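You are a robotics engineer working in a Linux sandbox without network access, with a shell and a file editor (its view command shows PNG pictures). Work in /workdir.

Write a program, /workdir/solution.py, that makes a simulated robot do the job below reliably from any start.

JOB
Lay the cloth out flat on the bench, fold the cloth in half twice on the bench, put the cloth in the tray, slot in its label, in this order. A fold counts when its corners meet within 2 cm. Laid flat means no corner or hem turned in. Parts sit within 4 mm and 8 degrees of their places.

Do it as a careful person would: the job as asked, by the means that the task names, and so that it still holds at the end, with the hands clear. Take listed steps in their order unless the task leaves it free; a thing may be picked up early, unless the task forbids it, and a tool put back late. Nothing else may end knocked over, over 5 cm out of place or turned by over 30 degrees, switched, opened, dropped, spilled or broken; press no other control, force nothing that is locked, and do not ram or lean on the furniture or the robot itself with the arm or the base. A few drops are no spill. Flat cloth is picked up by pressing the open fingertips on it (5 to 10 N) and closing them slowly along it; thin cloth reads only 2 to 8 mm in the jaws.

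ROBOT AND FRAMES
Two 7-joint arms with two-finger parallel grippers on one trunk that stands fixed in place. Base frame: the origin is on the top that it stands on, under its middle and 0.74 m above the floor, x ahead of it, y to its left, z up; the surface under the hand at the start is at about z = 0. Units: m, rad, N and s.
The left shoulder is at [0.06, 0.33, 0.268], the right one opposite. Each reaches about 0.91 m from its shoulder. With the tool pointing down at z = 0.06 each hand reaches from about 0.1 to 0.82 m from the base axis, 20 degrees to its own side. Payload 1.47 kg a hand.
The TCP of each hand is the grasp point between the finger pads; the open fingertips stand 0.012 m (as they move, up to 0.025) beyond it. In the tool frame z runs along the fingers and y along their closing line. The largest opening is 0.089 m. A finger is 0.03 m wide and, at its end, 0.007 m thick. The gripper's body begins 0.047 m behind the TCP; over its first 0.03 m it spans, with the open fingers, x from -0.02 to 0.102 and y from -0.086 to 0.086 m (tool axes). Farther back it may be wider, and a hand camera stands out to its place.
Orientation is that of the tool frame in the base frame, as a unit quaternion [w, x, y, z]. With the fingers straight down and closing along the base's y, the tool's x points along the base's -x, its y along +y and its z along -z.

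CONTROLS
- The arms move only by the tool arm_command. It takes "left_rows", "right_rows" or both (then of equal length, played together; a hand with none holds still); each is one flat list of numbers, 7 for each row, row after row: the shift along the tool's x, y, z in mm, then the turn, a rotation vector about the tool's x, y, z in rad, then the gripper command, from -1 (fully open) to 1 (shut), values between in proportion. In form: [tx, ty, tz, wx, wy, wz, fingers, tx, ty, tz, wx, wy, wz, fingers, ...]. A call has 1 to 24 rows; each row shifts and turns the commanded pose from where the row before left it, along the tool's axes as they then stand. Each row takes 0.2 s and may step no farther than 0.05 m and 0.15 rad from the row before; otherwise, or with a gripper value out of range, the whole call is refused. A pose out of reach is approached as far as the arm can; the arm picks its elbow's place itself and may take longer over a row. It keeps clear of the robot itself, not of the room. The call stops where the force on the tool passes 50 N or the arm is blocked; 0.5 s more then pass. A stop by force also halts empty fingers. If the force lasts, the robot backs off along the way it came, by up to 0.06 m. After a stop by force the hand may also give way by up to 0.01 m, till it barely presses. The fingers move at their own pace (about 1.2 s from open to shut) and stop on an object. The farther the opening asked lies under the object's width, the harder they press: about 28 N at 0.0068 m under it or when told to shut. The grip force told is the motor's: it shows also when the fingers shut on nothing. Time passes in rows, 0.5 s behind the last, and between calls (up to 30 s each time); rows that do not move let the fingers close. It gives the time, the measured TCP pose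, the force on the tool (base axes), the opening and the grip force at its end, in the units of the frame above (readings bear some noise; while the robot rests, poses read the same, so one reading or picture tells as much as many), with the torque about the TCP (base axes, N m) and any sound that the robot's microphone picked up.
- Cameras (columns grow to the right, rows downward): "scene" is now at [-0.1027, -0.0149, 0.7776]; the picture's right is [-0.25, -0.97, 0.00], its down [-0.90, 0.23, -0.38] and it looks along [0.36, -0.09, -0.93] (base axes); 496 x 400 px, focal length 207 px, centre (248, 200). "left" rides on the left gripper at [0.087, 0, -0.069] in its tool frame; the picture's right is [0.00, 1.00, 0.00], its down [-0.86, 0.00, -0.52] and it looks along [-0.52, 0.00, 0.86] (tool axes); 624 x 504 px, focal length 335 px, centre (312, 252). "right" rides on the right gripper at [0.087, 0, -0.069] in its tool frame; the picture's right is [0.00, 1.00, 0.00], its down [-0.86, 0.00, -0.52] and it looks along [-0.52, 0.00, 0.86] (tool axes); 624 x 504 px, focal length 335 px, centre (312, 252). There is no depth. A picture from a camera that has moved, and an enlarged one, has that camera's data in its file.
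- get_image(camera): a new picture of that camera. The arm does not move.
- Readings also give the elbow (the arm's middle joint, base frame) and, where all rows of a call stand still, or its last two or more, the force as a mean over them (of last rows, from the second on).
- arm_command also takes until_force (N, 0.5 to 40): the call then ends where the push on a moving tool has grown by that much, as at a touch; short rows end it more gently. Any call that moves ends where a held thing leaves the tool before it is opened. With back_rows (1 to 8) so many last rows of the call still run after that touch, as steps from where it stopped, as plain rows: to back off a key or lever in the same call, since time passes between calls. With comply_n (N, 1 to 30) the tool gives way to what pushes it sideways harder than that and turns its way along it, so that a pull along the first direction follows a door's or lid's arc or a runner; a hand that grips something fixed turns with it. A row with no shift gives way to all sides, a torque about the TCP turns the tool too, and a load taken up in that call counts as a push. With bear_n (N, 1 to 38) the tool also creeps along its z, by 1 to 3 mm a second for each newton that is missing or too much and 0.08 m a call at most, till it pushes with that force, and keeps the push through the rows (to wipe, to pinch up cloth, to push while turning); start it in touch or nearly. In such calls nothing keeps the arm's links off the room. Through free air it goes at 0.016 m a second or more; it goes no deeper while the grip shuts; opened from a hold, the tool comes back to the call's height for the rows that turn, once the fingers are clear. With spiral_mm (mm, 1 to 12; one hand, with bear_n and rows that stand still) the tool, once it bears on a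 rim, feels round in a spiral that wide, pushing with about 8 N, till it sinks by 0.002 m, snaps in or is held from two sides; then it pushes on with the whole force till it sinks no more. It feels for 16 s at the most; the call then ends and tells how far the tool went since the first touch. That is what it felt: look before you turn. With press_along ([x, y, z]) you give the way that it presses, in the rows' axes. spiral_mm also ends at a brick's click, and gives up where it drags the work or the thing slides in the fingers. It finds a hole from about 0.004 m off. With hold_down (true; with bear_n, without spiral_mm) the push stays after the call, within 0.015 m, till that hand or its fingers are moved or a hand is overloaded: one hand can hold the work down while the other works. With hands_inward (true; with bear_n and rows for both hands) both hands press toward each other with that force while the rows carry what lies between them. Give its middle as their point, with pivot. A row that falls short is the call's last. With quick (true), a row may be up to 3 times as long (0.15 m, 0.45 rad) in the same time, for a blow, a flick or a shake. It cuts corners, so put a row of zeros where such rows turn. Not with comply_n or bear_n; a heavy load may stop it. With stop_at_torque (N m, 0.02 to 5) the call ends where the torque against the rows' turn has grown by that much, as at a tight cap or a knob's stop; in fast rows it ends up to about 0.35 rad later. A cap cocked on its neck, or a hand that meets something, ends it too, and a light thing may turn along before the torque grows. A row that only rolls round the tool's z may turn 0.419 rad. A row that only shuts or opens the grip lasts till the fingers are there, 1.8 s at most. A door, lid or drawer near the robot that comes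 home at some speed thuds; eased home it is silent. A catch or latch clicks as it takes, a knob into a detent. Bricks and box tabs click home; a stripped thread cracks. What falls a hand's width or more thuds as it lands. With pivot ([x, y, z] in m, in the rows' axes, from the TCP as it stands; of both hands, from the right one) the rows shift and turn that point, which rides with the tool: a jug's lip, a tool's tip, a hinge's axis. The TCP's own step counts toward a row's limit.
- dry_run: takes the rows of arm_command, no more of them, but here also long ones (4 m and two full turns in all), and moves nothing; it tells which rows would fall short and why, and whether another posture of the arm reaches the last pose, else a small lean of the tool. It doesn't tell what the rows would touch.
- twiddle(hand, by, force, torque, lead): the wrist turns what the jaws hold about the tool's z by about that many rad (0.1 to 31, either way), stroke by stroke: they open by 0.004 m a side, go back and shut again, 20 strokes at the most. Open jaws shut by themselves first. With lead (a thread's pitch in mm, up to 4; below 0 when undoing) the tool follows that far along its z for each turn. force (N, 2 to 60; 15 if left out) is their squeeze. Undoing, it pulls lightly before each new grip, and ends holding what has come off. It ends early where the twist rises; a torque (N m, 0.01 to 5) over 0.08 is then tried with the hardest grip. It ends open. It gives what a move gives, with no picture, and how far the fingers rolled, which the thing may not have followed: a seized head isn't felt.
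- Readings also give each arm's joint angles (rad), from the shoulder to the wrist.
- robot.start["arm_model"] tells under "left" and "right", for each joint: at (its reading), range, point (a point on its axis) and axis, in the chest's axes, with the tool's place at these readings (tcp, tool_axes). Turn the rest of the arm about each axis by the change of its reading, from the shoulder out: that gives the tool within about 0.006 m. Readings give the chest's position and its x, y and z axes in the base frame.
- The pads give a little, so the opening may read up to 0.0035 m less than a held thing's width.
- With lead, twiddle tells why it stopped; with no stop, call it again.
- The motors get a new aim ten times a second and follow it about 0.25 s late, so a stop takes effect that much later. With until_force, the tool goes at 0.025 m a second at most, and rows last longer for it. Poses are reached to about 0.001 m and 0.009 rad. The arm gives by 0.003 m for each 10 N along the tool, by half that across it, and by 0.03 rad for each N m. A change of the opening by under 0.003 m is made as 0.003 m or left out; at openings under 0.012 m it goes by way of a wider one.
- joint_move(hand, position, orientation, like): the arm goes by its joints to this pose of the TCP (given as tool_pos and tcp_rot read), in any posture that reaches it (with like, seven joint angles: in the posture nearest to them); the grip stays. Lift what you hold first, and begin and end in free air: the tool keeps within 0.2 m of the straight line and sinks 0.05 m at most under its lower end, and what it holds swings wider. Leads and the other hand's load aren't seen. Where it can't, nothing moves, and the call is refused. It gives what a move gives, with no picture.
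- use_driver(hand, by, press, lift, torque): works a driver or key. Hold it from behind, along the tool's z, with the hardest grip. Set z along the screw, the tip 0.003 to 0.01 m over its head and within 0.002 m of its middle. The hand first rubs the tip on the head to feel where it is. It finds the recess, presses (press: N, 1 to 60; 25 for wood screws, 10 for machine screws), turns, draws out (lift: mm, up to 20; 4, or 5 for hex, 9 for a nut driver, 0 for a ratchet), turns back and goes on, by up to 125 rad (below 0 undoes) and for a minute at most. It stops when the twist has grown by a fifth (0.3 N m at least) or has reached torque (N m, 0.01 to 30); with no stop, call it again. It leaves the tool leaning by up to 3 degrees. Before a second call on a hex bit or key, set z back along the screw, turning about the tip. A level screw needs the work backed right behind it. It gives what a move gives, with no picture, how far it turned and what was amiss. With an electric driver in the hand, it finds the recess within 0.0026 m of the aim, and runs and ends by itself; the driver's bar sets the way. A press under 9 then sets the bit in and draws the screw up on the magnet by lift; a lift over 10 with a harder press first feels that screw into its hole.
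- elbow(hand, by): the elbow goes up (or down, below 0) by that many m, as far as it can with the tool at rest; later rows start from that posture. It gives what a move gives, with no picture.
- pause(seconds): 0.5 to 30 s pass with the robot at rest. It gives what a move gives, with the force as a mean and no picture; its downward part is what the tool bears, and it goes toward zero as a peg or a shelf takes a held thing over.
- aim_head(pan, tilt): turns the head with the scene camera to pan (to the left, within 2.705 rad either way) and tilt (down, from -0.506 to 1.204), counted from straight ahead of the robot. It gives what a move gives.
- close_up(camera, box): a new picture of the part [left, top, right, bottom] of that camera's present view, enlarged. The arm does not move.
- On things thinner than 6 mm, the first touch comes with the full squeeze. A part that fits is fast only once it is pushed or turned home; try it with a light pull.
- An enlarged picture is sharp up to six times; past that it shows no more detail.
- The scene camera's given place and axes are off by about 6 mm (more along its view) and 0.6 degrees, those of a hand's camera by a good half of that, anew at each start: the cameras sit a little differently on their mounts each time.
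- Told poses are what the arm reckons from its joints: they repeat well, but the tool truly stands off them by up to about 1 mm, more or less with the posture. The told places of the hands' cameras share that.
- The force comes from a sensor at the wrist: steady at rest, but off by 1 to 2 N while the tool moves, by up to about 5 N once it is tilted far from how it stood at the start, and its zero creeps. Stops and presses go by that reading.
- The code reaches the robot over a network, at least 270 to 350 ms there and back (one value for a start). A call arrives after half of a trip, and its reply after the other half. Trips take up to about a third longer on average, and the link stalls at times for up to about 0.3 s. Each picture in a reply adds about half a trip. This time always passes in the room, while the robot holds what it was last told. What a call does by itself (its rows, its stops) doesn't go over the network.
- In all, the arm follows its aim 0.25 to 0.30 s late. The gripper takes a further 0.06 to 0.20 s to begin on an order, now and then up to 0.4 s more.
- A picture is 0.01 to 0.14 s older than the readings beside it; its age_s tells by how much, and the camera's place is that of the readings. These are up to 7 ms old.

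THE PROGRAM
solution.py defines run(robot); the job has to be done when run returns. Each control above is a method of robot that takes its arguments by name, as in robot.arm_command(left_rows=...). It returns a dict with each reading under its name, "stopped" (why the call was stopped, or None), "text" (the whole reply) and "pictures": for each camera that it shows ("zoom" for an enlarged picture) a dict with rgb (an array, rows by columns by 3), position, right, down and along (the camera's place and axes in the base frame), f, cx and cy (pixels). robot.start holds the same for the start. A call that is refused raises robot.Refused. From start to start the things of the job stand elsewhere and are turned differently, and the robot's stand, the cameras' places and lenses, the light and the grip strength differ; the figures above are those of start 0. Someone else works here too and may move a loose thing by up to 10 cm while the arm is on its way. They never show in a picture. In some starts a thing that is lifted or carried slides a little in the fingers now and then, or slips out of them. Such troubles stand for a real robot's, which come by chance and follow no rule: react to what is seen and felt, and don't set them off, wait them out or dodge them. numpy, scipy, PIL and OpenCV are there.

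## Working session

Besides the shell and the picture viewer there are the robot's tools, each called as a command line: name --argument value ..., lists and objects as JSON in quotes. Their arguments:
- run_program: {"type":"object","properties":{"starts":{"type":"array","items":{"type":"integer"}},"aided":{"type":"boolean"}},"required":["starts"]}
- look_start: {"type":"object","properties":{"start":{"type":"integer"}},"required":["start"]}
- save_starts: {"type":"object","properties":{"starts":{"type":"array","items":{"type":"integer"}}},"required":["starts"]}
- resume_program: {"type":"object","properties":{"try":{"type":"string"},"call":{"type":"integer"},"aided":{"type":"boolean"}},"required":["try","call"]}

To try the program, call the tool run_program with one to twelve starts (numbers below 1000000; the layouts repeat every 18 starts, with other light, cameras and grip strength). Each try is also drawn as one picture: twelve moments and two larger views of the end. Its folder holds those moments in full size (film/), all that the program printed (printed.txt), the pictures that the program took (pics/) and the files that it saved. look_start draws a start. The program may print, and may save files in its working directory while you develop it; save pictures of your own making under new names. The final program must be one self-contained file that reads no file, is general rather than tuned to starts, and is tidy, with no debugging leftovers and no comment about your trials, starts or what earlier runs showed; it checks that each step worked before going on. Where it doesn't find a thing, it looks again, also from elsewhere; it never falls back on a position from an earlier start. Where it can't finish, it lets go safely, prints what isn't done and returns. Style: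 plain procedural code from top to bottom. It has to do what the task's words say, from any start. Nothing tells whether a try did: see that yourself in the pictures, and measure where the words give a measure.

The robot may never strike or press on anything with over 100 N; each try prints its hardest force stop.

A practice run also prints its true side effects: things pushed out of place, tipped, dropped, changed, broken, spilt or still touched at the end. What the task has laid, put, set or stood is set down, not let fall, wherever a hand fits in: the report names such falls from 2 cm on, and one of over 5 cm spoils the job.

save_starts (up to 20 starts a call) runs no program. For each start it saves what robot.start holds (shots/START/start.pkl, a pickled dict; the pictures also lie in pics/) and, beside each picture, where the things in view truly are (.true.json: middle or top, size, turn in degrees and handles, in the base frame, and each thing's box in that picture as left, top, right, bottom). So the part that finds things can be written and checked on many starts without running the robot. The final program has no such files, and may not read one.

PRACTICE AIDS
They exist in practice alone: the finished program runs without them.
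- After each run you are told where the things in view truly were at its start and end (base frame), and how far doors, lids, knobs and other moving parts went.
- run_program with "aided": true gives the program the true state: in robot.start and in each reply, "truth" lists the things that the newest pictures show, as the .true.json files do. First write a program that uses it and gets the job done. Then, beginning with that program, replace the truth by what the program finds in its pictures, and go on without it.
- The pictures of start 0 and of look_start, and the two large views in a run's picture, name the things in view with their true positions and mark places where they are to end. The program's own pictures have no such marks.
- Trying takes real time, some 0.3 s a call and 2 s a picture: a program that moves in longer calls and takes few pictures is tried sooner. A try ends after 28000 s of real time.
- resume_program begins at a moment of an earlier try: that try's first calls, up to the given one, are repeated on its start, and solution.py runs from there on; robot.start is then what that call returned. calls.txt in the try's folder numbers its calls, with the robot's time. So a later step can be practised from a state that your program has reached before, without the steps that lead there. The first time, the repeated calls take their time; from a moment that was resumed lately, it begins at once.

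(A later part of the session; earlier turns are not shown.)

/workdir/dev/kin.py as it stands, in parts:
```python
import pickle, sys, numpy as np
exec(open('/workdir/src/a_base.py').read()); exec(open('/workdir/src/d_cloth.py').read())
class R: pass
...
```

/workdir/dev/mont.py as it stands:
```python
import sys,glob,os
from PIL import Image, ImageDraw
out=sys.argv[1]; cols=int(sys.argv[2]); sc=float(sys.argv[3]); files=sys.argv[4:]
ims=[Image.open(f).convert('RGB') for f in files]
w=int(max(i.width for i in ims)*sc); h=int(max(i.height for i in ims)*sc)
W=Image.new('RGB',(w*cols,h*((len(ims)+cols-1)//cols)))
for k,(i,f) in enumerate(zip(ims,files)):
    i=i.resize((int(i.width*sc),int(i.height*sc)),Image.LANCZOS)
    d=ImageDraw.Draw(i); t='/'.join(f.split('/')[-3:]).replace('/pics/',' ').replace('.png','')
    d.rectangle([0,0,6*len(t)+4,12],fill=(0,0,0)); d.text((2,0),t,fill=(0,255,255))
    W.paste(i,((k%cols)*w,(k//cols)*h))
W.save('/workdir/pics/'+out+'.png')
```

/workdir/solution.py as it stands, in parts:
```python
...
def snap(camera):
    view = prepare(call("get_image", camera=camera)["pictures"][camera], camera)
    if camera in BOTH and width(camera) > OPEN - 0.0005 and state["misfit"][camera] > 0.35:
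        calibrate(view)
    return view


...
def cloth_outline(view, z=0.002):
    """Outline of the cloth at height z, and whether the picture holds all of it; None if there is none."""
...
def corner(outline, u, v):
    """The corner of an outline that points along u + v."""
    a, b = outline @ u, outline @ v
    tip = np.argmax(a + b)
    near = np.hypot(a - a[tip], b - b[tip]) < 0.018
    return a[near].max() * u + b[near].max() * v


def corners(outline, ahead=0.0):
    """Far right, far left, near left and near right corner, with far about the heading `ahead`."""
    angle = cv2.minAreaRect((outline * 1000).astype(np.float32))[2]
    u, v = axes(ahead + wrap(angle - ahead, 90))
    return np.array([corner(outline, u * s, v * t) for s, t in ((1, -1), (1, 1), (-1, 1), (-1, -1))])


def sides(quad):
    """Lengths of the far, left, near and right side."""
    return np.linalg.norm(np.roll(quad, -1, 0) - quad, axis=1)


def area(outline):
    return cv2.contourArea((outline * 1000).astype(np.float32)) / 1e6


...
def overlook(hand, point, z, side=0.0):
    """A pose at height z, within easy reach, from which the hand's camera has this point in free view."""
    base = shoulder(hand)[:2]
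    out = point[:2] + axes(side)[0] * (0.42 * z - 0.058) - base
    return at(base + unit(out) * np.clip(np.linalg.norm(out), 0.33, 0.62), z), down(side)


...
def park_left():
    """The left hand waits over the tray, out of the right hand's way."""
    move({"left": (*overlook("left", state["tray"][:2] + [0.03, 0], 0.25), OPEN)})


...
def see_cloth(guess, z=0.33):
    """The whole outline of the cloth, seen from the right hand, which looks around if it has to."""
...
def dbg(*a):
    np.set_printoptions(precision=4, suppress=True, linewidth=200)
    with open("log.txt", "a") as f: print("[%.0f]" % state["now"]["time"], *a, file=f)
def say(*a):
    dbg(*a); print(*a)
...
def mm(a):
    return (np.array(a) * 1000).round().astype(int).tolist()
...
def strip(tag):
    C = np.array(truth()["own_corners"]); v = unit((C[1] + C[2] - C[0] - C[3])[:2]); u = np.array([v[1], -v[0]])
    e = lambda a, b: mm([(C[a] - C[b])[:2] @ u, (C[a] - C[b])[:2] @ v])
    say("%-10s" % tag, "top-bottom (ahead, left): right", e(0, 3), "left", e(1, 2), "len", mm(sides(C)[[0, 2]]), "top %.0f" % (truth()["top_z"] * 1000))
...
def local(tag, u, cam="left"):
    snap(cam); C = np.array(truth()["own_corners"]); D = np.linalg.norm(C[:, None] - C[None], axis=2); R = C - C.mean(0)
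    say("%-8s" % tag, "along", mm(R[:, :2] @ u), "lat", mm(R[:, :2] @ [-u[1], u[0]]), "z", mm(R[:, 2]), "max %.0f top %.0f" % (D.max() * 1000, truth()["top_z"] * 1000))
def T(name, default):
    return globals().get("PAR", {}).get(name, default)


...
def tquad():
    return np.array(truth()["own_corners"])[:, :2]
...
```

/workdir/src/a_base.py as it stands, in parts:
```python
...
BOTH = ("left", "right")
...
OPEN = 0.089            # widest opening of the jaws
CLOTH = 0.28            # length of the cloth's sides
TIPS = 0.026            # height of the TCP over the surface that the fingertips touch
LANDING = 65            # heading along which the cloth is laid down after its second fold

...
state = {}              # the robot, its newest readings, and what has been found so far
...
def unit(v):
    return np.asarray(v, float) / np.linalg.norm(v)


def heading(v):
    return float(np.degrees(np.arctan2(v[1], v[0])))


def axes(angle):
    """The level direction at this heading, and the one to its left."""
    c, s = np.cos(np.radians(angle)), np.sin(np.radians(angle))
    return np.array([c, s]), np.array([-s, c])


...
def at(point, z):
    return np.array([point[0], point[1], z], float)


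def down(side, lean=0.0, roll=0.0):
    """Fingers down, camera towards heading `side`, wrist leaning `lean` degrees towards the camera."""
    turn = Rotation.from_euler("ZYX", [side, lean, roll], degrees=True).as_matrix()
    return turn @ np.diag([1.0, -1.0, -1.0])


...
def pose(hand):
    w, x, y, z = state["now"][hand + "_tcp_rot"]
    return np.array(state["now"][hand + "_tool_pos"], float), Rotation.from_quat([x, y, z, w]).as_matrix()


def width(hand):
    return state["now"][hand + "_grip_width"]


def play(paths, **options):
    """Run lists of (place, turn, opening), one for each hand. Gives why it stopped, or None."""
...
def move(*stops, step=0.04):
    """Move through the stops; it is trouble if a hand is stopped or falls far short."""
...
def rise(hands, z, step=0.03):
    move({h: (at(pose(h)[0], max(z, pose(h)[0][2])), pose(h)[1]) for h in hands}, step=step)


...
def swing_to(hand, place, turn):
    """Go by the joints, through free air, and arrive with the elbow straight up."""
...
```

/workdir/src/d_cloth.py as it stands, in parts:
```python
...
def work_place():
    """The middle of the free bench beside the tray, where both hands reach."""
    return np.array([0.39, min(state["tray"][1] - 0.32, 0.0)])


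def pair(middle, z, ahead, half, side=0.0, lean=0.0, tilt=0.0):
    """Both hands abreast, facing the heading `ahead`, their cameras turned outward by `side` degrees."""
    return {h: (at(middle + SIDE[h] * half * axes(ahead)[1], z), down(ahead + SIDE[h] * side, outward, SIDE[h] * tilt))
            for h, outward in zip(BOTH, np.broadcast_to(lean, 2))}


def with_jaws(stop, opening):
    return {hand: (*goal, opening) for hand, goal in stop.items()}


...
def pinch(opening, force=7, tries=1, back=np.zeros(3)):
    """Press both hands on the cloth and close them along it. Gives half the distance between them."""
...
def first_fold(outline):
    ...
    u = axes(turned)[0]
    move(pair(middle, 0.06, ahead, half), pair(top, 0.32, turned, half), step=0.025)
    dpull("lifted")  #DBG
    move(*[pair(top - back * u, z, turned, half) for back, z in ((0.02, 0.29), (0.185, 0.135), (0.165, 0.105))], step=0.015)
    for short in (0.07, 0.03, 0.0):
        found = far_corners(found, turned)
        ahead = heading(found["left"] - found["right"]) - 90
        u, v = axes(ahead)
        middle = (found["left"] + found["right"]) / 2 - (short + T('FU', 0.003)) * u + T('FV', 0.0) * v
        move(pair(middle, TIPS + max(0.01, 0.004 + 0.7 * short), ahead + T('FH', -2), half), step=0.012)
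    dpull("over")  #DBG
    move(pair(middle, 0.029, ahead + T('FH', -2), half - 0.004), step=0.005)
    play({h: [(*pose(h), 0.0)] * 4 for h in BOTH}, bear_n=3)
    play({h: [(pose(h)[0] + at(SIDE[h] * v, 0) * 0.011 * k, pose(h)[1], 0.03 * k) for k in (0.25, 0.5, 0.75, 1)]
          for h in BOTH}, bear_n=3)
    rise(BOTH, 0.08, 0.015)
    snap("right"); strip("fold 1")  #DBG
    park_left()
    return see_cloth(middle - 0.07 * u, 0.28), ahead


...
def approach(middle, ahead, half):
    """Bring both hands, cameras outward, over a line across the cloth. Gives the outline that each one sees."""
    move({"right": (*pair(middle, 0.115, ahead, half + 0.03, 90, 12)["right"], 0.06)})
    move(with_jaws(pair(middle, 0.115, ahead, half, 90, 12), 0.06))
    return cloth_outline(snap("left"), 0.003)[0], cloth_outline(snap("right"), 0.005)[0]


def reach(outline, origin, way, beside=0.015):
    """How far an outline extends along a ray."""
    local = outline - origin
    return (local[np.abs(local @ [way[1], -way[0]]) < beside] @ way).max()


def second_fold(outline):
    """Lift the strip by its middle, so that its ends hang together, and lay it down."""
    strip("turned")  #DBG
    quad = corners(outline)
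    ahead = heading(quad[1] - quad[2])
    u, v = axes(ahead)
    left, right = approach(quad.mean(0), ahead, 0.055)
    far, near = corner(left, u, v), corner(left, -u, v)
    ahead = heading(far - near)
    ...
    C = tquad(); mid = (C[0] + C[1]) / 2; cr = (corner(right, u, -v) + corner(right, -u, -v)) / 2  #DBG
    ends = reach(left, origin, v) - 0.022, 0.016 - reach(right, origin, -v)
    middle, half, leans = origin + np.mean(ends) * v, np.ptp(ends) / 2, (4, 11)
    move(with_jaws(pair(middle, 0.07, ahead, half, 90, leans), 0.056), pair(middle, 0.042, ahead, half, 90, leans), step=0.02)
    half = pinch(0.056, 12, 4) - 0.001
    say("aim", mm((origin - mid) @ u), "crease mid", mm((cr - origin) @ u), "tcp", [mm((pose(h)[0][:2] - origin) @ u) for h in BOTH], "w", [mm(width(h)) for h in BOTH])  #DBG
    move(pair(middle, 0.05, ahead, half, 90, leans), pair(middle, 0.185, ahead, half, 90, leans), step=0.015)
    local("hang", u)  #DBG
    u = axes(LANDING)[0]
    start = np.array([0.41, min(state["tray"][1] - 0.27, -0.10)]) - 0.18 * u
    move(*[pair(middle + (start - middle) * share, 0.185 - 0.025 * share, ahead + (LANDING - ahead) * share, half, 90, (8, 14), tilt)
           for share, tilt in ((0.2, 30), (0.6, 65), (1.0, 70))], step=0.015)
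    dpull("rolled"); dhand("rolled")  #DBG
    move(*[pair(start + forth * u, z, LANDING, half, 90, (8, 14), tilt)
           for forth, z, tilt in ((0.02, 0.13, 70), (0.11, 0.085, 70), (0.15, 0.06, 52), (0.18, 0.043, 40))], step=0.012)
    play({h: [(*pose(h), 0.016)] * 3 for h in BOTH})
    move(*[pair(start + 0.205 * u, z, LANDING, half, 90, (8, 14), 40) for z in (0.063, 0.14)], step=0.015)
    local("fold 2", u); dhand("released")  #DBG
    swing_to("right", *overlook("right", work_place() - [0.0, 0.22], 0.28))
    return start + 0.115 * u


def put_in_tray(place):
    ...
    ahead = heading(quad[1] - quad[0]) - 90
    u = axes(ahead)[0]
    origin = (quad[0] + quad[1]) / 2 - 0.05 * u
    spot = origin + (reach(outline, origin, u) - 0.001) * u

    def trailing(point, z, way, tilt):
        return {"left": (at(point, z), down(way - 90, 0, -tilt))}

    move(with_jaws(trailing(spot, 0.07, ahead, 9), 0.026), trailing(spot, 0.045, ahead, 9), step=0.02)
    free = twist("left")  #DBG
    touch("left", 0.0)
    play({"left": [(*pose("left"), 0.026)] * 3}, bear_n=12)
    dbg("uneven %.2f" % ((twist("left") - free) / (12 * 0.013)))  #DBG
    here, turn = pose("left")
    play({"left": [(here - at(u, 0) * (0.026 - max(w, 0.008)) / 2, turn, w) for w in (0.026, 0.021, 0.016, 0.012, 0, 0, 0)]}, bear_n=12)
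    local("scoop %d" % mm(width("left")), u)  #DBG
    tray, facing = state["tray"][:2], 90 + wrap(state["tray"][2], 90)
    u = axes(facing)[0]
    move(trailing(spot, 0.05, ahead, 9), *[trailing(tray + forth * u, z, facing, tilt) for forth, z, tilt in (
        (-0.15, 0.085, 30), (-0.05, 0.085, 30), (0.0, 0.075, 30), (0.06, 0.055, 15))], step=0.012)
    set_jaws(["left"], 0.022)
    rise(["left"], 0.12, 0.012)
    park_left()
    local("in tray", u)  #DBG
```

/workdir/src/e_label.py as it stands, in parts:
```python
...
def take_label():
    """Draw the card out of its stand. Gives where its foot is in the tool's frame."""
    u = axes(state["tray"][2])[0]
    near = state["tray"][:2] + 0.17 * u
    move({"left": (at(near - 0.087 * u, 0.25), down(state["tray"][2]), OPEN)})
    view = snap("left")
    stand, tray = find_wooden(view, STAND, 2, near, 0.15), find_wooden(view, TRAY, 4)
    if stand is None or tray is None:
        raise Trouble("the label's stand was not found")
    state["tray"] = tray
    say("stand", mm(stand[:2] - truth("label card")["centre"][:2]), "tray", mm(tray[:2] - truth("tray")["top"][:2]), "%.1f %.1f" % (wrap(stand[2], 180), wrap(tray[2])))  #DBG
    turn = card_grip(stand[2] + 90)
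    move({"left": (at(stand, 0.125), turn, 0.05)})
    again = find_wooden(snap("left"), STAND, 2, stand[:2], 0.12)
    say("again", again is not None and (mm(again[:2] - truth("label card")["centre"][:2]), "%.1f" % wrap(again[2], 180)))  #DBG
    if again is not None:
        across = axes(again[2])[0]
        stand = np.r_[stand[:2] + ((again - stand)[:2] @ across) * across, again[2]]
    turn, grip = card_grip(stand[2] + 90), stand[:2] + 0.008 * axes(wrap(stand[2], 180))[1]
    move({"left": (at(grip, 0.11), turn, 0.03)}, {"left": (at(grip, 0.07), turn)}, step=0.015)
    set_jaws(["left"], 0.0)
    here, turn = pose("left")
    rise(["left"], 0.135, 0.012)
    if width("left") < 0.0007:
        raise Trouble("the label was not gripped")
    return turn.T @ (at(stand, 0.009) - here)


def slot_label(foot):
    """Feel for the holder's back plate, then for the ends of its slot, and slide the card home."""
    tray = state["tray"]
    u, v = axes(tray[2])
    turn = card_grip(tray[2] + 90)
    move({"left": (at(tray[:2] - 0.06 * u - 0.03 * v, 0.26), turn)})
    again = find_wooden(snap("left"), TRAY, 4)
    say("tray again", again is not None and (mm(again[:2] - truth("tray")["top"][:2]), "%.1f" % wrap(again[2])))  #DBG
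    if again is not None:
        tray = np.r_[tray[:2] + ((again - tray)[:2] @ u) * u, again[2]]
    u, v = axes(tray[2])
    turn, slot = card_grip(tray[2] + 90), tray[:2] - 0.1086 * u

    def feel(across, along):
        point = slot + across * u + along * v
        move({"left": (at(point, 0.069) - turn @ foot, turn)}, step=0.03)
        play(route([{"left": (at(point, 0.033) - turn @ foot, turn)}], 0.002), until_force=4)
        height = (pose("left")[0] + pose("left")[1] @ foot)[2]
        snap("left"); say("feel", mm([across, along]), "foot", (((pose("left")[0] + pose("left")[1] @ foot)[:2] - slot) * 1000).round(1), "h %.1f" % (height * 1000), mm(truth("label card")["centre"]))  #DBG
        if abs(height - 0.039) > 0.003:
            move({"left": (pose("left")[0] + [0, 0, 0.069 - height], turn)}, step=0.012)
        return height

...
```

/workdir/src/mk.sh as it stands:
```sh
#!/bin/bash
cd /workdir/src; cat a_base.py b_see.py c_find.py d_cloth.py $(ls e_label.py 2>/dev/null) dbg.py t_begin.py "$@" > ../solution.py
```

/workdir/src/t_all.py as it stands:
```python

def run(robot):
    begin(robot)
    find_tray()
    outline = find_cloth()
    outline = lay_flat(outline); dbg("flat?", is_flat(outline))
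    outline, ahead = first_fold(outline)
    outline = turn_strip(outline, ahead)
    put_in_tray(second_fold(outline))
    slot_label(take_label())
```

View /workdir/pics/m.png

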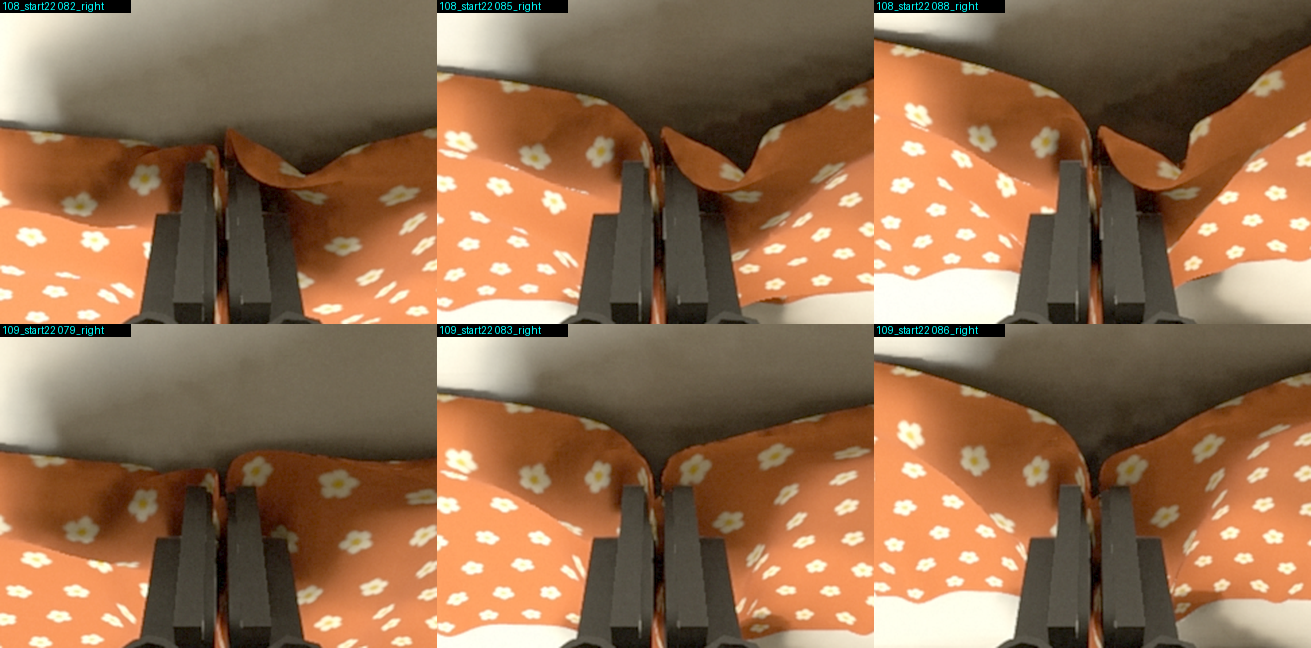

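```bash
cd /workdir; python3 - <<'E'
s=open('src/d_cloth.py').read()
s=s.replace("T('FU', 0.003)","T('FU', 0.005)").replace("T('FV', 0.0)","T('FV', -0.004)").replace("T('FH', -2)","T('FH', 0)")
a=s.index("def second_fold"); b=s.index("    u = axes(LANDING)[0]")
s=s[:a]+'''def dent():
    """How deeply the strip's folded edge is tucked in beside the right hand."""
    place, turn = pose("right")
    out = unit(turn[:2, 0])
    outline, along = cloth_outline(snap("right"), 0.005)[0], np.array([out[1], -out[0]])
    spots = np.arange(0.016, 0.085, 0.004)
    edges = np.array([[reach(outline, place[:2] + s * spot * along, out, 0.002) for spot in spots] for s in (1, -1)])
    dbg("edges", mm(edges))  #DBG
    lines = np.linspace(edges[:, 0], edges[:, -1], len(spots), axis=1)
    return (lines - edges).max(1)


def grip_middle(outline, shift):
    """Pinch up a ridge across the middle of the strip. Gives where the hands stand."""
    quad = corners(outline)
    ahead = heading(quad[1] - quad[2])
    u, v = axes(ahead)
    left, right = approach(quad.mean(0), ahead, 0.055)
    far, near = corner(left, u, v), corner(left, -u, v)
    ahead = heading(far - near)
    u, v = axes(ahead)
    origin = (far + near) / 2 + shift * u
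    C = tquad(); mid = (C[0] + C[1]) / 2; cr = (corner(right, u, -v) + corner(right, -u, -v)) / 2  #DBG
    ends = reach(left, origin, v) - T("INL", 0.022), T("INR", 0.016) - reach(right, origin, -v)
    middle, half = origin + np.mean(ends) * v, np.ptp(ends) / 2
    move(with_jaws(pair(middle, 0.07, ahead, half, 90, T("LEANS", (4, 11))), 0.056), pair(middle, 0.042, ahead, half, 90, T("LEANS", (4, 11))), step=0.02)
    half = pinch(0.056, 12, 4) - 0.001
    ws = [[mm(width(h)) for h in BOTH]]  #DBG
    for _ in range(2):
        if max(map(width, BOTH)) > PROPPED:
            play({h: [(*pose(h), 0.022 * (width(h) > PROPPED))] * 4 + [(*pose(h), 0.0)] * 6 for h in BOTH}, bear_n=12)
            ws.append([mm(width(h)) for h in BOTH])  #DBG
    say("aim", mm((origin - mid) @ u), "cr", mm((cr - origin) @ u), "w", ws, "dent", mm(dent()))  #DBG
    return middle, ahead, half


def smooth_ridge():
    """Open the hands as they press, which lays the ridge between the fingers flat again."""
    play({h: [(*pose(h), w) for w in np.linspace(0.0, 0.066, 8)] for h in BOTH}, bear_n=10)
    rise(BOTH, 0.115, 0.015)


def second_fold(outline):
    """Lift the strip by its middle, so that its ends hang together, and lay it down."""
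    strip("turned")  #DBG
    for shift in (0.0, -0.002, 0.002):
        middle, ahead, half = grip_middle(outline, shift)
        if max(map(width, BOTH)) < PROPPED or shift > 0:
            break
        smooth_ridge()
    u, leans = axes(ahead)[0], T("LEANS", (4, 11))
    move(pair(middle, 0.05, ahead, half, 90, leans), pair(middle, 0.185, ahead, half, 90, leans), step=0.015)
    local("hang", u)  #DBG
'''+s[b:]
s=s.replace('''    return (local[np.abs(local @ [way[1], -way[0]]) < beside] @ way).max()''','''    return (local[np.abs(local @ [way[1], -way[0]]) < beside] @ way).max(initial=-CLOTH)''')
a=s.index('    swing_to("right", *overlook("right", work_place() - [0.0, 0.22]'); b=s.index('    def trailing(')
s=s[:a]+'''    swing_to("left", *overlook("left", state["tray"][:2] + [0.03, 0], 0.25))
    swing_to("right", *overlook("right", start + 0.115 * u, 0.25))
    return see_cloth(start + 0.115 * u, 0.25)


def put_in_tray(outline):
    """Scoop the packet up by its fold, and draw it over the rim, low, so that its layers stay together."""
    def trailing(point, z, way, tilt):
        return {"left": (at(point, z), down(way - 90, 0, -tilt))}

    def fold_of(outline):
        quad = corners(outline, LANDING)
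        dbg("packet", mm(sides(quad)), "%.4f" % area(outline))  #DBG
        ahead = heading(quad[1] - quad[0]) - 90
        u = axes(ahead)[0]
        origin = (quad[0] + quad[1]) / 2 - 0.05 * u
        return origin + (reach(outline, origin, u) - 0.001) * u, ahead, u

    spot, ahead, u = fold_of(outline)
    move({"right": overlook("right", work_place() - [0.0, 0.22], 0.28)})
    move(with_jaws(trailing(spot - 0.04 * u, 0.15, ahead, 0), OPEN))
    spot, ahead, u = fold_of(cloth_outline(snap("left"), 0.006)[0])
    tilt = T("TILT", 9)
'''+s[s.index('    move(with_jaws(trailing(spot, 0.07'):]
s=s.replace("trailing(spot, 0.07, ahead, 9), 0.026), trailing(spot, 0.045, ahead, 9)","trailing(spot, 0.07, ahead, tilt), 0.026), trailing(spot, 0.045, ahead, tilt)").replace("trailing(spot, 0.05, ahead, 9)","trailing(spot, 0.05, ahead, tilt)")
open('src/d_cloth.py','w').write(s)
s=open('src/a_base.py').read()
s=s.replace("LANDING = 65 ","PROPPED = 0.006         # jaws that stay wider than this are propped open by a loop of cloth\nLANDING = 65 ")
open('src/a_base.py','w').write(s)
s=open('src/e_label.py').read()
s=s.replace('snap("left"); say("feel"','snap("left"); dbg("feel"').replace('say("again"','dbg("again"').replace('say("tray again"','dbg("tray again"').replace('say("stand"','dbg("stand"')
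open('src/e_label.py','w').write(s)
s=open('src/d_cloth.py').read()
s=s.replace('snap("right"); strip("fold 1")  #DBG\n','',1).replace("        park_left()\n    return see_cloth(middle - 0.07","    park_left()\n    return see_cloth(middle - 0.07")
open('src/d_cloth.py','w').write(s)
E
src/mk.sh t_all.py; python3 -m py_compile solution.py
```

```text
(no output)
```

run_program --starts '[40,41,42,43,44,45]' --aided true

```text
start 40: the program crashed; ended at 272 s after 122 calls; force stops 0; side effects: none; picture: runs/115_start40/film.png
truly, at the start (base frame, m): cloth middle [0.213, -0.71, 0.006], its own corners [[0.334, -0.832, 0.003], [0.365, -0.625, 0.005], [0.075, -0.61, 0.001], [0.068, -0.747, 0.001]], 59% lying open; bench top [0.225, -0.22, 0.0], turned 90.0 degrees; tray top [0.38, 0.01, 0.014], turned 90.0 degrees; label card middle [0.55, -0.03, 0.035], turned 90.0 degrees; fabric project board middle [0.42, 0.01, 0.012], turned 90.0 degrees; tray middle [0.38, 0.01, 0.037], turned 90.0 degrees
truly, at the end (base frame, m): cloth middle [0.383, -0.013, 0.019], its own corners [[0.314, -0.088, 0.015], [0.32, -0.055, 0.018], [0.315, -0.095, 0.018], [0.313, -0.092, 0.015]], 26% lying open; bench top [0.225, -0.22, 0.0], turned 90.0 degrees; tray top [0.38, 0.01, 0.014], turned 90.0 degrees; label card middle [0.551, -0.029, 0.035], turned 90.0 degrees; fabric project board middle [0.42, 0.01, 0.012], turned 90.0 degrees; tray middle [0.38, 0.01, 0.037], turned 90.0 degrees
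turned     top-bottom (ahead, left): right [2, 3] left [-9, -13] len [282, 298] top 14
aim -5 cr 8 w [[3, 10], [3, 10], [3, 10]] dent [6, 4]
aim -5 cr 9 w [[3, 8], [3, 8], [3, 8]] dent [6, 5]
aim -1 cr 5 w [[4, 5]] dent [6, 5]
hang     along [6, -4, -6, 4] lat [1, -9, 5, 3] z [3, 4, -4, -1] max 16 top 179
fold 2   along [3, 4, -5, -1] lat [2, -9, 4, 3] z [-1, 2, 1, -1] max 16 top 23
scoop 2  along [2, 7, -7, -2] lat [3, -9, 3, 2] z [-2, 1, 1, -2] max 18 top 23
in tray  along [-6, 28, -13, -10] lat [1, -4, 0, 2] z [-2, 1, 1, -2] max 40 top 38
Traceback (most recent call last):
  File "solution.py", line 795, in run
    slot_label(take_label())
               ~~~~~~~~~~^^
  File "solution.py", line 661, in take_label
    rise(["left"], 0.135, 0.012)
    ~~~~^^^^^^^^^^^^^^^^^^^^^^^^
  File "solution.py", line 130, in rise
    move({h: (at(pose(h)[0], max(z, pose(h)[0][2])), pose(h)[1]) for h in hands}, step=step)
    ~~~~^^^^^^^^^^^^^^^^^^^^^^^^^^^^^^^^^^^^^^^^^^^^^^^^^^^^^^^^^^^^^^^^^^^^^^^^^^^^^^^^^^^^
  File "solution.py", line 126, in move
    raise Trouble("the %s hand did not get there (%s)" % (hand, stopped or "out of reach"))
<run_path>.Trouble: the left hand did not get there (stopped in row 5 (left hand): the held thing left the tool; the commanded pose is now the measured one)

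start 41: the program crashed; ended at 185 s after 85 calls; force stops 0; side effects: none; picture: runs/115_start41/film.png
truly, at the start (base frame, m): cloth middle [0.219, -0.745, 0.006], its own corners [[0.356, -0.848, 0.003], [0.357, -0.639, 0.005], [0.068, -0.665, 0.001], [0.081, -0.803, 0.001]], 60% lying open; bench top [0.225, -0.22, 0.0], turned 90.0 degrees; tray top [0.38, 0.01, 0.014], turned 90.0 degrees; label card middle [0.55, -0.03, 0.035], turned 90.0 degrees; tray middle [0.38, 0.01, 0.037], turned 90.0 degrees; fabric project board middle [0.42, 0.01, 0.012], turned 90.0 degrees
truly, at the end (base frame, m): cloth middle [0.37, 0.006, 0.018], its own corners [[0.288, -0.057, 0.015], [0.297, -0.046, 0.018], [0.287, -0.057, 0.018], [0.295, -0.056, 0.016]], 26% lying open; bench top [0.225, -0.22, 0.0], turned 90.0 degrees; tray top [0.38, 0.01, 0.014], turned 90.0 degrees; label card middle [0.55, -0.03, 0.035], turned 90.0 degrees; tray middle [0.38, 0.01, 0.037], turned 90.0 degrees; fabric project board middle [0.42, 0.01, 0.012], turned 90.0 degrees
turned     top-bottom (ahead, left): right [6, -9] left [-6, -2] len [295, 288] top 14
aim -1 cr 0 w [[4, 4]] dent [5, 2]
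hang     along [7, -4, -3, -1] lat [2, -4, 4, -3] z [2, 1, -5, 1] max 13 top 178
fold 2   along [0, 4, -3, -1] lat [3, -2, 4, -5] z [-1, 2, 1, -1] max 10 top 22
scoop 4  along [0, 4, -3, -1] lat [2, -2, 4, -4] z [-1, 2, 1, -1] max 10 top 27
in tray  along [-3, 8, -3, -2] lat [4, -5, 5, -3] z [-2, 1, 1, -1] max 15 top 36
Traceback (most recent call last):
  File "solution.py", line 795, in run
    slot_label(take_label())
               ~~~~~~~~~~^^
  File "solution.py", line 647, in take_label
    raise Trouble("the label's stand was not found")
<run_path>.Trouble: the label's stand was not found

start 42: the program crashed; ended at 300 s after 148 calls; force stops 0; side effects: none; picture: runs/115_start42/film.png
truly, at the start (base frame, m): cloth middle [0.229, -0.733, 0.006], its own corners [[0.345, -0.859, 0.003], [0.385, -0.655, 0.005], [0.096, -0.626, 0.001], [0.083, -0.764, 0.001]], 60% lying open; bench top [0.225, -0.22, 0.0], turned 90.0 degrees; tray top [0.38, 0.01, 0.014], turned 90.0 degrees; label card middle [0.55, -0.03, 0.035], turned 90.0 degrees; tray middle [0.38, 0.01, 0.037], turned 90.0 degrees; fabric project board middle [0.42, 0.01, 0.012], turned 90.0 degrees
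truly, at the end (base frame, m): cloth middle [0.37, -0.001, 0.018], its own corners [[0.285, -0.059, 0.015], [0.301, -0.046, 0.018], [0.291, -0.067, 0.018], [0.284, -0.06, 0.016]], 28% lying open; bench top [0.225, -0.22, 0.0], turned 90.0 degrees; tray top [0.379, 0.01, 0.014], turned 90.0 degrees; label card middle [0.27, 0.011, 0.065], turned 90.0 degrees; tray middle [0.379, 0.01, 0.037], turned 90.0 degrees; fabric project board middle [0.419, 0.01, 0.012], turned 90.0 degrees
turned     top-bottom (ahead, left): right [4, -4] left [-9, -5] len [292, 293] top 14
aim -2 cr 6 w [[4, 9], [4, 8], [4, 9]] dent [3, 3]
aim -4 cr 9 w [[10, 8], [11, 8], [11, 4]] dent [3, 4]
aim 1 cr 5 w [[3, 3]] dent [2, 4]
hang     along [4, -3, -3, 1] lat [-1, -6, 3, 5] z [2, 1, -4, 2] max 12 top 178
fold 2   along [3, 0, -3, 0] lat [3, -11, 2, 5] z [-2, 1, 1, -2] max 16 top 26
scoop 5  along [2, 2, -4, 0] lat [3, -9, 2, 5] z [-2, 1, 1, -2] max 15 top 31
in tray  along [-1, 12, -9, -2] lat [5, -11, -1, 6] z [-2, 1, 1, -1] max 23 top 37
Traceback (most recent call last):
  File "solution.py", line 795, in run
    slot_label(take_label())
    ~~~~~~~~~~^^^^^^^^^^^^^^
  File "solution.py", line 703, in slot_label
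    rise(["left"], 0.17, 0.015)
    ~~~~^^^^^^^^^^^^^^^^^^^^^^^
  File "solution.py", line 130, in rise
    move({h: (at(pose(h)[0], max(z, pose(h)[0][2])), pose(h)[1]) for h in hands}, step=step)
    ~~~~^^^^^^^^^^^^^^^^^^^^^^^^^^^^^^^^^^^^^^^^^^^^^^^^^^^^^^^^^^^^^^^^^^^^^^^^^^^^^^^^^^^^
  File "solution.py", line 126, in move
    raise Trouble("the %s hand did not get there (%s)" % (hand, stopped or "out of reach"))
<run_path>.Trouble: the left hand did not get there (stopped in row 5 (left hand): the arm was blocked (upper arm on something outside); the commanded pose is now the measured one)

start 43: the program crashed; ended at 12 s after 6 calls; force stops 0; side effects: none; picture: runs/115_start43/film.png
truly, at the start (base frame, m): cloth middle [0.292, -0.7, 0.006], its own corners [[0.433, -0.796, 0.003], [0.425, -0.588, 0.005], [0.137, -0.628, 0.001], [0.157, -0.765, 0.001]], 59% lying open; bench top [0.225, -0.22, 0.0], turned 90.0 degrees; tray top [0.38, 0.01, 0.014], turned 90.0 degrees; label card middle [0.55, -0.03, 0.035], turned 90.0 degrees; tray middle [0.38, 0.01, 0.037], turned 90.0 degrees; fabric project board middle [0.42, 0.01, 0.012], turned 90.0 degrees
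truly, at the end (base frame, m): cloth middle [0.292, -0.7, 0.006], its own corners [[0.433, -0.796, 0.003], [0.425, -0.588, 0.005], [0.137, -0.628, 0.001], [0.157, -0.765, 0.001]], 59% lying open; bench top [0.225, -0.22, 0.0], turned 90.0 degrees; tray top [0.38, 0.01, 0.014], turned 90.0 degrees; label card middle [0.55, -0.03, 0.035], turned 90.0 degrees; tray middle [0.38, 0.01, 0.037], turned 90.0 degrees; fabric project board middle [0.42, 0.01, 0.012], turned 90.0 degrees
Traceback (most recent call last):
  File "solution.py", line 791, in run
    outline = lay_flat(outline); dbg("flat?", is_flat(outline))
  File "solution.py", line 446, in lay_flat
    move({"right": (at(grip, 0.12), down(-30), 0.0)}, {"right": (at(grip, 0.055), down(-30))})
    ~~~~^^^^^^^^^^^^^^^^^^^^^^^^^^^^^^^^^^^^^^^^^^^^^^^^^^^^^^^^^^^^^^^^^^^^^^^^^^^^^^^^^^^^^^
  File "solution.py", line 126, in move
    raise Trouble("the %s hand did not get there (%s)" % (hand, stopped or "out of reach"))
<run_path>.Trouble: the right hand did not get there (out of reach)

start 44: the program crashed; ended at 183 s after 83 calls; force stops 0; side effects: none; picture: runs/115_start44/film.png
truly, at the start (base frame, m): cloth middle [0.24, -0.714, 0.006], its own corners [[0.379, -0.815, 0.003], [0.378, -0.607, 0.005], [0.088, -0.636, 0.001], [0.103, -0.774, 0.001]], 59% lying open; bench top [0.225, -0.22, 0.0], turned 90.0 degrees; tray top [0.38, 0.01, 0.014], turned 90.0 degrees; label card middle [0.55, -0.03, 0.035], turned 90.0 degrees
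truly, at the end (base frame, m): cloth middle [0.381, 0.012, 0.018], its own corners [[0.303, -0.059, 0.015], [0.325, -0.059, 0.019], [0.316, -0.061, 0.018], [0.31, -0.058, 0.016]], 26% lying open; bench top [0.225, -0.22, 0.0], turned 90.0 degrees; tray top [0.38, 0.01, 0.014], turned 90.0 degrees; label card middle [0.55, -0.03, 0.035], turned 90.0 degrees; tray middle [0.38, 0.01, 0.037], turned 90.0 degrees; fabric project board middle [0.42, 0.01, 0.012], turned 90.0 degrees
turned     top-bottom (ahead, left): right [5, -7] left [-6, -2] len [293, 288] top 14
aim -1 cr 2 w [[4, 3]] dent [2, 1]
hang     along [8, -10, -3, 4] lat [9, -13, -2, 6] z [3, 0, -5, 1] max 28 top 178
fold 2   along [3, 0, -4, 1] lat [9, -11, -2, 4] z [-1, 2, 1, -1] max 20 top 31
scoop 6  along [3, 0, -4, 1] lat [9, -11, -3, 5] z [-1, 2, 1, -1] max 20 top 34
in tray  along [0, 0, -2, 1] lat [11, -11, -3, 4] z [-2, 2, 1, -1] max 22 top 49
Traceback (most recent call last):
  File "solution.py", line 795, in run
    slot_label(take_label())
               ~~~~~~~~~~^^
  File "solution.py", line 647, in take_label
    raise Trouble("the label's stand was not found")
<run_path>.Trouble: the label's stand was not found

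start 45: the program crashed; ended at 193 s after 84 calls; force stops 0; side effects: none; picture: runs/115_start45/film.png
truly, at the start (base frame, m): cloth middle [0.208, -0.737, 0.006], its own corners [[0.337, -0.85, 0.003], [0.354, -0.642, 0.005], [0.063, -0.646, 0.001], [0.066, -0.785, 0.001]], 60% lying open; bench top [0.225, -0.22, 0.0], turned 90.0 degrees; tray top [0.38, 0.01, 0.014], turned 90.0 degrees; label card middle [0.55, -0.03, 0.035], turned 90.0 degrees; tray middle [0.38, 0.01, 0.037], turned 90.0 degrees; fabric project board middle [0.42, 0.01, 0.012], turned 90.0 degrees
truly, at the end (base frame, m): cloth middle [0.376, 0.008, 0.018], its own corners [[0.301, -0.066, 0.015], [0.304, -0.046, 0.018], [0.303, -0.063, 0.018], [0.304, -0.06, 0.016]], 25% lying open; bench top [0.225, -0.22, 0.0], turned 90.0 degrees; tray top [0.38, 0.01, 0.014], turned 90.0 degrees; label card middle [0.55, -0.03, 0.035], turned 90.0 degrees; tray middle [0.38, 0.01, 0.037], turned 90.0 degrees; fabric project board middle [0.42, 0.01, 0.012], turned 90.0 degrees
turned     top-bottom (ahead, left): right [9, -3] left [-6, -4] len [290, 291] top 14
aim -1 cr 0 w [[4, 4]] dent [4, 2]
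hang     along [7, -4, -4, 1] lat [6, -10, 2, 1] z [3, 2, -4, 1] max 19 top 179
fold 2   along [-3, 5, -3, 0] lat [5, -5, 0, 0] z [-2, 2, 0, 0] max 13 top 28
scoop 3  along [-1, 3, -2, 0] lat [5, -5, 1, -1] z [-2, 2, 0, 0] max 12 top 35
in tray  along [-7, 13, -4, -1] lat [2, -1, 0, -1] z [-2, 1, 1, -1] max 20 top 46
Traceback (most recent call last):
  File "solution.py", line 795, in run
    slot_label(take_label())
               ~~~~~~~~~~^^
  File "solution.py", line 647, in take_label
    raise Trouble("the label's stand was not found")
<run_path>.Trouble: the label's stand was not found
```

```bash
cd /workdir; for s in 40 41 42 44 45; do echo "== $s"; grep -E "find left|uneven -?[0-9]|packet" runs/115_start$s/log.txt | cut -c1-90 | tail -7; done; f() { ls runs/115_start$1/pics/*_left.png | tail -$2 | head -1; }; python3 dev/mont.py m 3 0.7 $(f 40 3) $(f 40 1) $(f 41 1) $(f 44 1) $(f 45 1) $(f 45 3)
```

```text
== 40
[5] find left 2 0.86 [  0.3805   0.0107 359.8971]
[232] packet [158, 150, 146, 154] 0.0210
[238] packet [155, 149, 144, 153] 0.0208
[244] uneven 1.59
[262] find left 1 0.86 [  0.551   -0.0318 180.152 ]
[262] find left 2 0.81 [  0.3804   0.0109 359.8378]
[266] find left 1 0.56 [  0.5512  -0.0311 180.0418]
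== 41
[4] find left 2 0.67 [0.38   0.0107 0.022 ]
[153] packet [150, 148, 148, 156] 0.0206
[159] packet [148, 145, 146, 155] 0.0202
[166] uneven 1.82
[185] find left 1 0.55 None
[185] find left 2 0.68 [  0.38     0.0107 360.0491]
== 42
[223] packet [156, 147, 141, 143] 0.0204
[229] packet [155, 146, 140, 144] 0.0206
[235] uneven 1.78
[253] find left 1 0.56 [ 0.5485 -0.031   0.0994]
[253] find left 2 0.93 [0.3776 0.0098 0.0478]
[257] find left 1 0.55 None
[266] find left 2 0.63 [0.3768 0.0105 0.0296]
== 44
[4] find left 2 0.86 [  0.3781   0.0086 359.9361]
[151] packet [149, 149, 157, 138] 0.0210
[156] packet [147, 147, 155, 137] 0.0206
[163] uneven 1.53
[182] find left 1 0.55 None
[182] find left 2 0.86 [  0.3786   0.0085 359.8799]
== 45
[5] find left 2 0.63 [  0.3809   0.0112 360.118 ]
[159] packet [149, 148, 150, 145] 0.0203
[166] packet [147, 146, 146, 146] 0.0197
[173] uneven 1.17
[192] find left 1 0.55 None
[192] find left 2 0.63 [ 0.3809  0.0096 -0.0056]
```

View /workdir/pics/m.png

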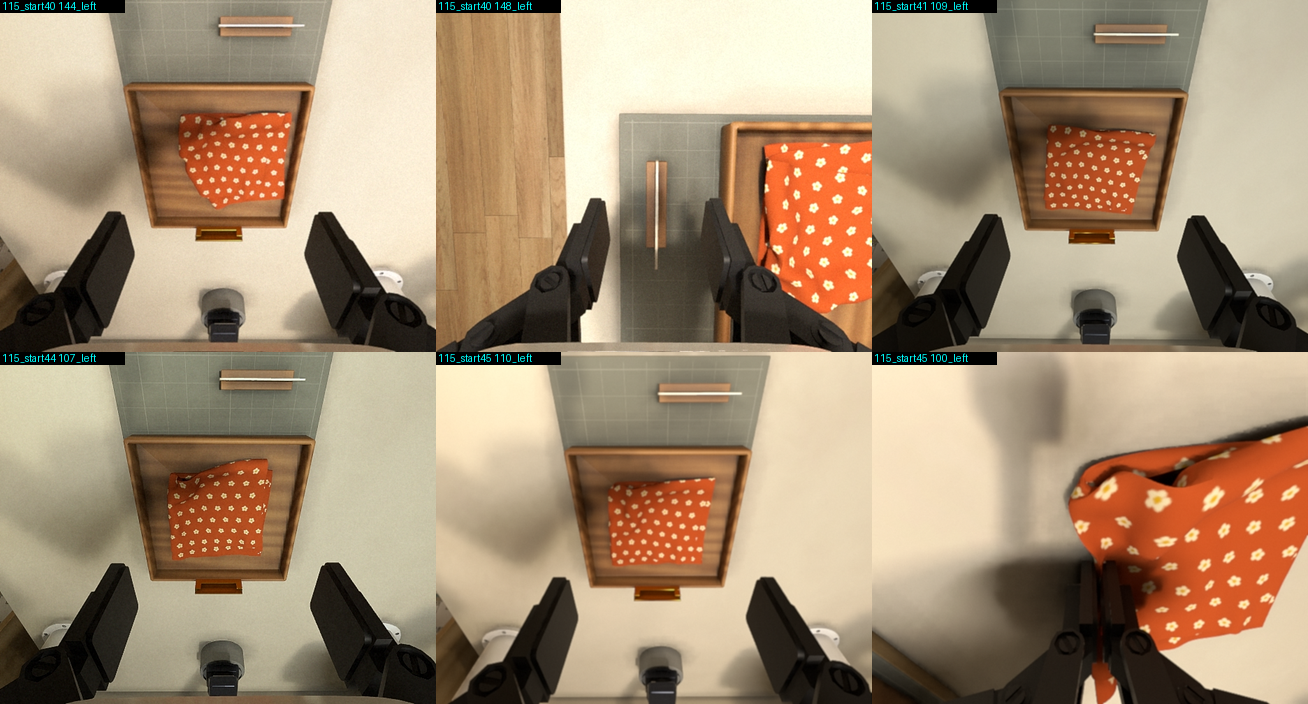

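```bash
cd /workdir; for d in runs/0[5-9]*; do if grep -qE "in tray|scoop|packet" $d/printed.txt 2>/dev/null; then echo "== $d $(grep -m1 '^PAR' $d/solution.py | cut -c1-100)"; grep -E "in tray|scoop|packet|pinch" $d/printed.txt | cut -c1-150; fi; done | tail -60; cat src/t_p.py | head -40
```

```text
== runs/091_start22 PAR=dict()
packet   along [3, 1, -4, 0] lat [3, -1, 4, -6] z [-2, 2, 0, 0] max 10 top 24
== runs/092_start22 PAR=dict()
packet   along [3, 1, -4, 0] lat [3, -1, 4, -6] z [-2, 2, 0, 0] max 10 top 24
pinched  along [1, 6, -7, -1] lat [4, 0, 2, -6] z [-2, 1, 1, -1] max 13 top 29
== runs/096_start22 
scoop 3  along [2, 2, -12, 8] lat [5, -6, -5, 6] z [-1, 2, 1, -1] max 23 top 26
in tray  along [3, 7, -19, 9] lat [4, -3, -6, 5] z [-1, 2, -1, -1] max 29 top 38
== runs/096_start3 
scoop 2  along [9, 1, -15, 6] lat [21, -18, -21, 18] z [-2, 2, 0, 0] max 49 top 36
in tray  along [11, -1, -22, 11] lat [19, -17, -18, 17] z [-2, 1, 1, -1] max 50 top 51

def run(robot):
    resume(robot)
    P = dict(SHIFT=0.007, INL=0.016, INR=0.010, W0=0.06, LEANS=(12, 12), PICS=0, TENSION=0.001); P.update(PAR)
    snap("right"); state["F"] = P.get("F", 7)
    C = tquad()
    far, near = (C[0] + C[3]) / 2, (C[1] + C[2]) / 2
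    ahead = heading(far - near)
    u, v = axes(ahead)
    left, right = approach((far + near) / 2 - 0.072 * v, ahead, 0.06)
    origin = (far + near) / 2 - P["SHIFT"] * u
    ends = reach(left, origin, v) - P["INL"], P["INR"] - reach(right, origin, -v)
    middle = origin + np.mean(ends) * v; W0 = P["W0"]; L = P["LEANS"]
    move(with_jaws(pair(middle, 0.07, ahead, np.ptp(ends) / 2, 90, L), W0), pair(middle, 0.042, ahead, np.ptp(ends) / 2, 90, L), step=0.02)
    half = pinch(W0) + P["TENSION"]
    snap("left")
    D = tquad() - C
    say("moved", mm(D @ u), mm(D @ v), "w", [mm(width(h)) for h in BOTH])
    top = middle - 0.07 * u
    move(pair(middle, 0.05, ahead, half, 90, L), pair(middle, 0.175, ahead, half, 90, L), pair(top, 0.185, ahead, half, 90, L), step=0.015)
    snap("left")
    C = np.array(truth()["own_corners"]); say("lat", mm((C[:, :2] - C[:, :2].mean(0)) @ v), "z", mm(C[:, 2] - C[:, 2].mean()), "pull %.1f %.1f" % (-np.dot(state["now"]["left_wrist_force"][:2], v), np.dot(state["now"]["right_wrist_force"][:2], v)))
    if not P.get("LAY"): return
    T = P.get("TILT", 12)
    move(*[pair(top + forth * u, z, ahead, half, 90, L, T * share)
           for forth, z, share in ((0.02, 0.155, 0), (0.07, 0.13, 0.3), (0.13, 0.08, 0.7), (0.175, 0.036, 1), (0.205, 0.033, 1))], step=0.012)
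    snap("left"); rel("laid"); dpull("laid")
    play({h: [(*pose(h), 0.02)] * 3 for h in BOTH})
    move({h: (pose(h)[0] + at(u * 0.02, 0.03), pose(h)[1]) for h in BOTH}, {h: (pose(h)[0] + at(u * 0.02, 0.07), pose(h)[1]) for h in BOTH}, step=0.012)
    snap("left"); rel("fold 2")
```

```bash
cd /workdir; for n in 091 092 093 094 095; do echo "== $n"; cat runs/${n}_start22/printed.txt | cut -c1-130; done; tail -32 runs/092_start22/solution.py; for s in 40 41 42 44 45; do echo $s $(grep -n joint_move runs/115_start$s/calls.txt | tail -2 | tr '\n' ' '); done
```

```text
== 091
packet   along [3, 1, -4, 0] lat [3, -1, 4, -6] z [-2, 2, 0, 0] max 10 top 24
[154, 145, 161, 160] 80
Traceback (most recent call last):
  File "solution.py", line 669, in run
    move({"left": (at(spot, 0.07), turn(ahead, P["TILT"]), W0)}, {"left": (at(spot, 0.045), turn(ahead, P["TILT"]))}, step=0.02)
    ~~~~^^^^^^^^^^^^^^^^^^^^^^^^^^^^^^^^^^^^^^^^^^^^^^^^^^^^^^^^^^^^^^^^^^^^^^^^^^^^^^^^^^^^^^^^^^^^^^^^^^^^^^^^^^^^^^^^^^^^^^^^
  File "solution.py", line 122, in move
    raise Trouble("the %s hand did not get there (%s)" % (hand, stopped or "out of reach"))
<run_path>.Trouble: the left hand did not get there (out of reach)
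== 092
packet   along [3, 1, -4, 0] lat [3, -1, 4, -6] z [-2, 2, 0, 0] max 10 top 24
[150, 146, 156, 156] 80
pressed  along [3, 1, -4, 0] lat [3, -1, 4, -6] z [-2, 2, 0, 0] max 10 top 24
pinched  along [1, 6, -7, -1] lat [4, 0, 2, -6] z [-2, 1, 1, -1] max 13 top 29
w 3
lifted   along [-2, 9, -5, -3] lat [4, 0, 0, -5] z [-2, 1, 1, -2] max 13 top 79
rim      along [-2, 9, -3, -3] lat [8, -3, -3, -2] z [-2, 2, 0, 0] max 16 top 80
in       along [-2, 9, -4, -2] lat [11, -5, -7, 1] z [-2, 2, 2, -1] max 20 top 51
w 3
end      along [-2, 8, -6, -2] lat [11, -5, -7, 0] z [-2, 2, 2, -1] max 19 top 43
== 093
uneven -1.57 z 28.1
pinched  along [2, 5, -6, -1] lat [3, -1, 3, -5] z [-2, 2, 0, 0] max 12 top 25
w 7
lifted   along [-2, 10, -6, -3] lat [4, 2, 1, -6] z [-2, 1, 1, -2] max 15 top 70
end      along [-4, 11, -4, -2] lat [8, -1, -3, -4] z [-2, 2, 2, -1] max 18 top 47
== 094
uneven -1.74 z 29.0
pinched  along [3, 1, -5, 1] lat [3, -1, 3, -6] z [-2, 2, 0, 0] max 11 top 24
w 5
lifted   along [3, 1, -5, 0] lat [3, -1, 3, -6] z [-2, 2, 0, 0] max 10 top 74
end      along [-2, 4, -3, -1] lat [1, 0, 4, -6] z [-2, 1, 1, -1] max 10 top 40
== 095
uneven -1.21 z 24.4
pinched  along [3, 3, -5, 0] lat [3, 0, 3, -6] z [-2, 2, 0, 0] max 10 top 30
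w 10
lifted   along [-1, 10, -6, -3] lat [2, 3, 2, -7] z [-2, 1, 1, -1] max 17 top 78
end      along [-5, 12, -3, -3] lat [3, 1, 1, -6] z [-2, 1, 1, -1] max 17 top 42

def run(robot):
    resume(robot)
    P = dict(W0=0.04, DEPTH=0.03, TILT=9, ROLL=30, F=7, Z=0.085); P.update(PAR); W0 = P["W0"]
    guess = np.array(truth()["centre"][:2])
    rise(BOTH, 0.14)
    dhand("risen"); swing_to("right", at(work_place() + [0.03, -0.17], 0.28), down(-20))
    swing_to("left", *overlook("left", guess + [0, 0.03], 0.16, 170)); dhand("swung"); set_jaws(["left"], OPEN)
    outline = cloth_outline(snap("left"), 0.006)[0]
    quad = corners(outline, 90); ahead = heading(quad[1] - quad[0]) - 90; u, v = axes(ahead)
    local("packet", u); say(mm(sides(quad)), "%.0f" % ahead)
    origin = (quad[0] + quad[1]) / 2 - 0.05 * u
    edge = origin + reach(outline, origin, u) * u
    spot = edge + (W0 / 2 - P["DEPTH"] + TIPS * np.sin(np.radians(P["TILT"]))) * u
    turn = lambda way, tilt: down(way + 90, 0, tilt)
    move({"left": (at(spot, 0.07), turn(ahead, P["TILT"]), W0)}, {"left": (at(spot, 0.045), turn(ahead, P["TILT"]))}, step=0.02)
    touch("left", 0.0)
    play({"left": [(*pose("left"), W0)] * 3}, bear_n=P["F"]); local("pressed", u)
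    steps = list(np.linspace(W0, 0.012, 4)) + [0.0] * 3
    play({"left": [(pose("left")[0] - at(u, 0) * (W0 - max(w, 0.008)) / 2, pose("left")[1], w) for w in steps]}, bear_n=P["F"])
    local("pinched", u); say("w", mm(width("left")))
    tray, facing = state["tray"][:2], 90 + wrap(state["tray"][2], 90); u = axes(facing)[0]
    move({"left": (at(spot, 0.05), turn(ahead, P["TILT"]))}, {"left": (at(tray - 0.15 * u, P["Z"]), turn(facing, P["ROLL"]))}, step=0.012)
    local("lifted", u); snap("right")
    move({"left": (at(tray - 0.05 * u, P["Z"]), turn(facing, P["ROLL"]))}, step=0.012)
    local("rim", u)
    move({"left": (at(tray + 0.0 * u, 0.075), turn(facing, P["ROLL"]))}, {"left": (at(tray + 0.06 * u, 0.055), turn(facing, 15))}, step=0.012)
    local("in", u); say("w", mm(width("left")))
    set_jaws(["left"], 0.022)
    rise(["left"], 0.12, 0.012)
    move({"left": (*overlook("left", tray, 0.2, 180), OPEN)})
    local("end", u)
40 98:98 228.5 s joint_move 99:99 230.4 s joint_move
41 66:66 149.2 s joint_move 67:67 151.3 s joint_move
42 97:97 219.7 s joint_move 98:98 221.8 s joint_move
44 64:64 147.4 s joint_move 65:65 149.6 s joint_move
45 65:65 155.1 s joint_move 66:66 157.2 s joint_move
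```

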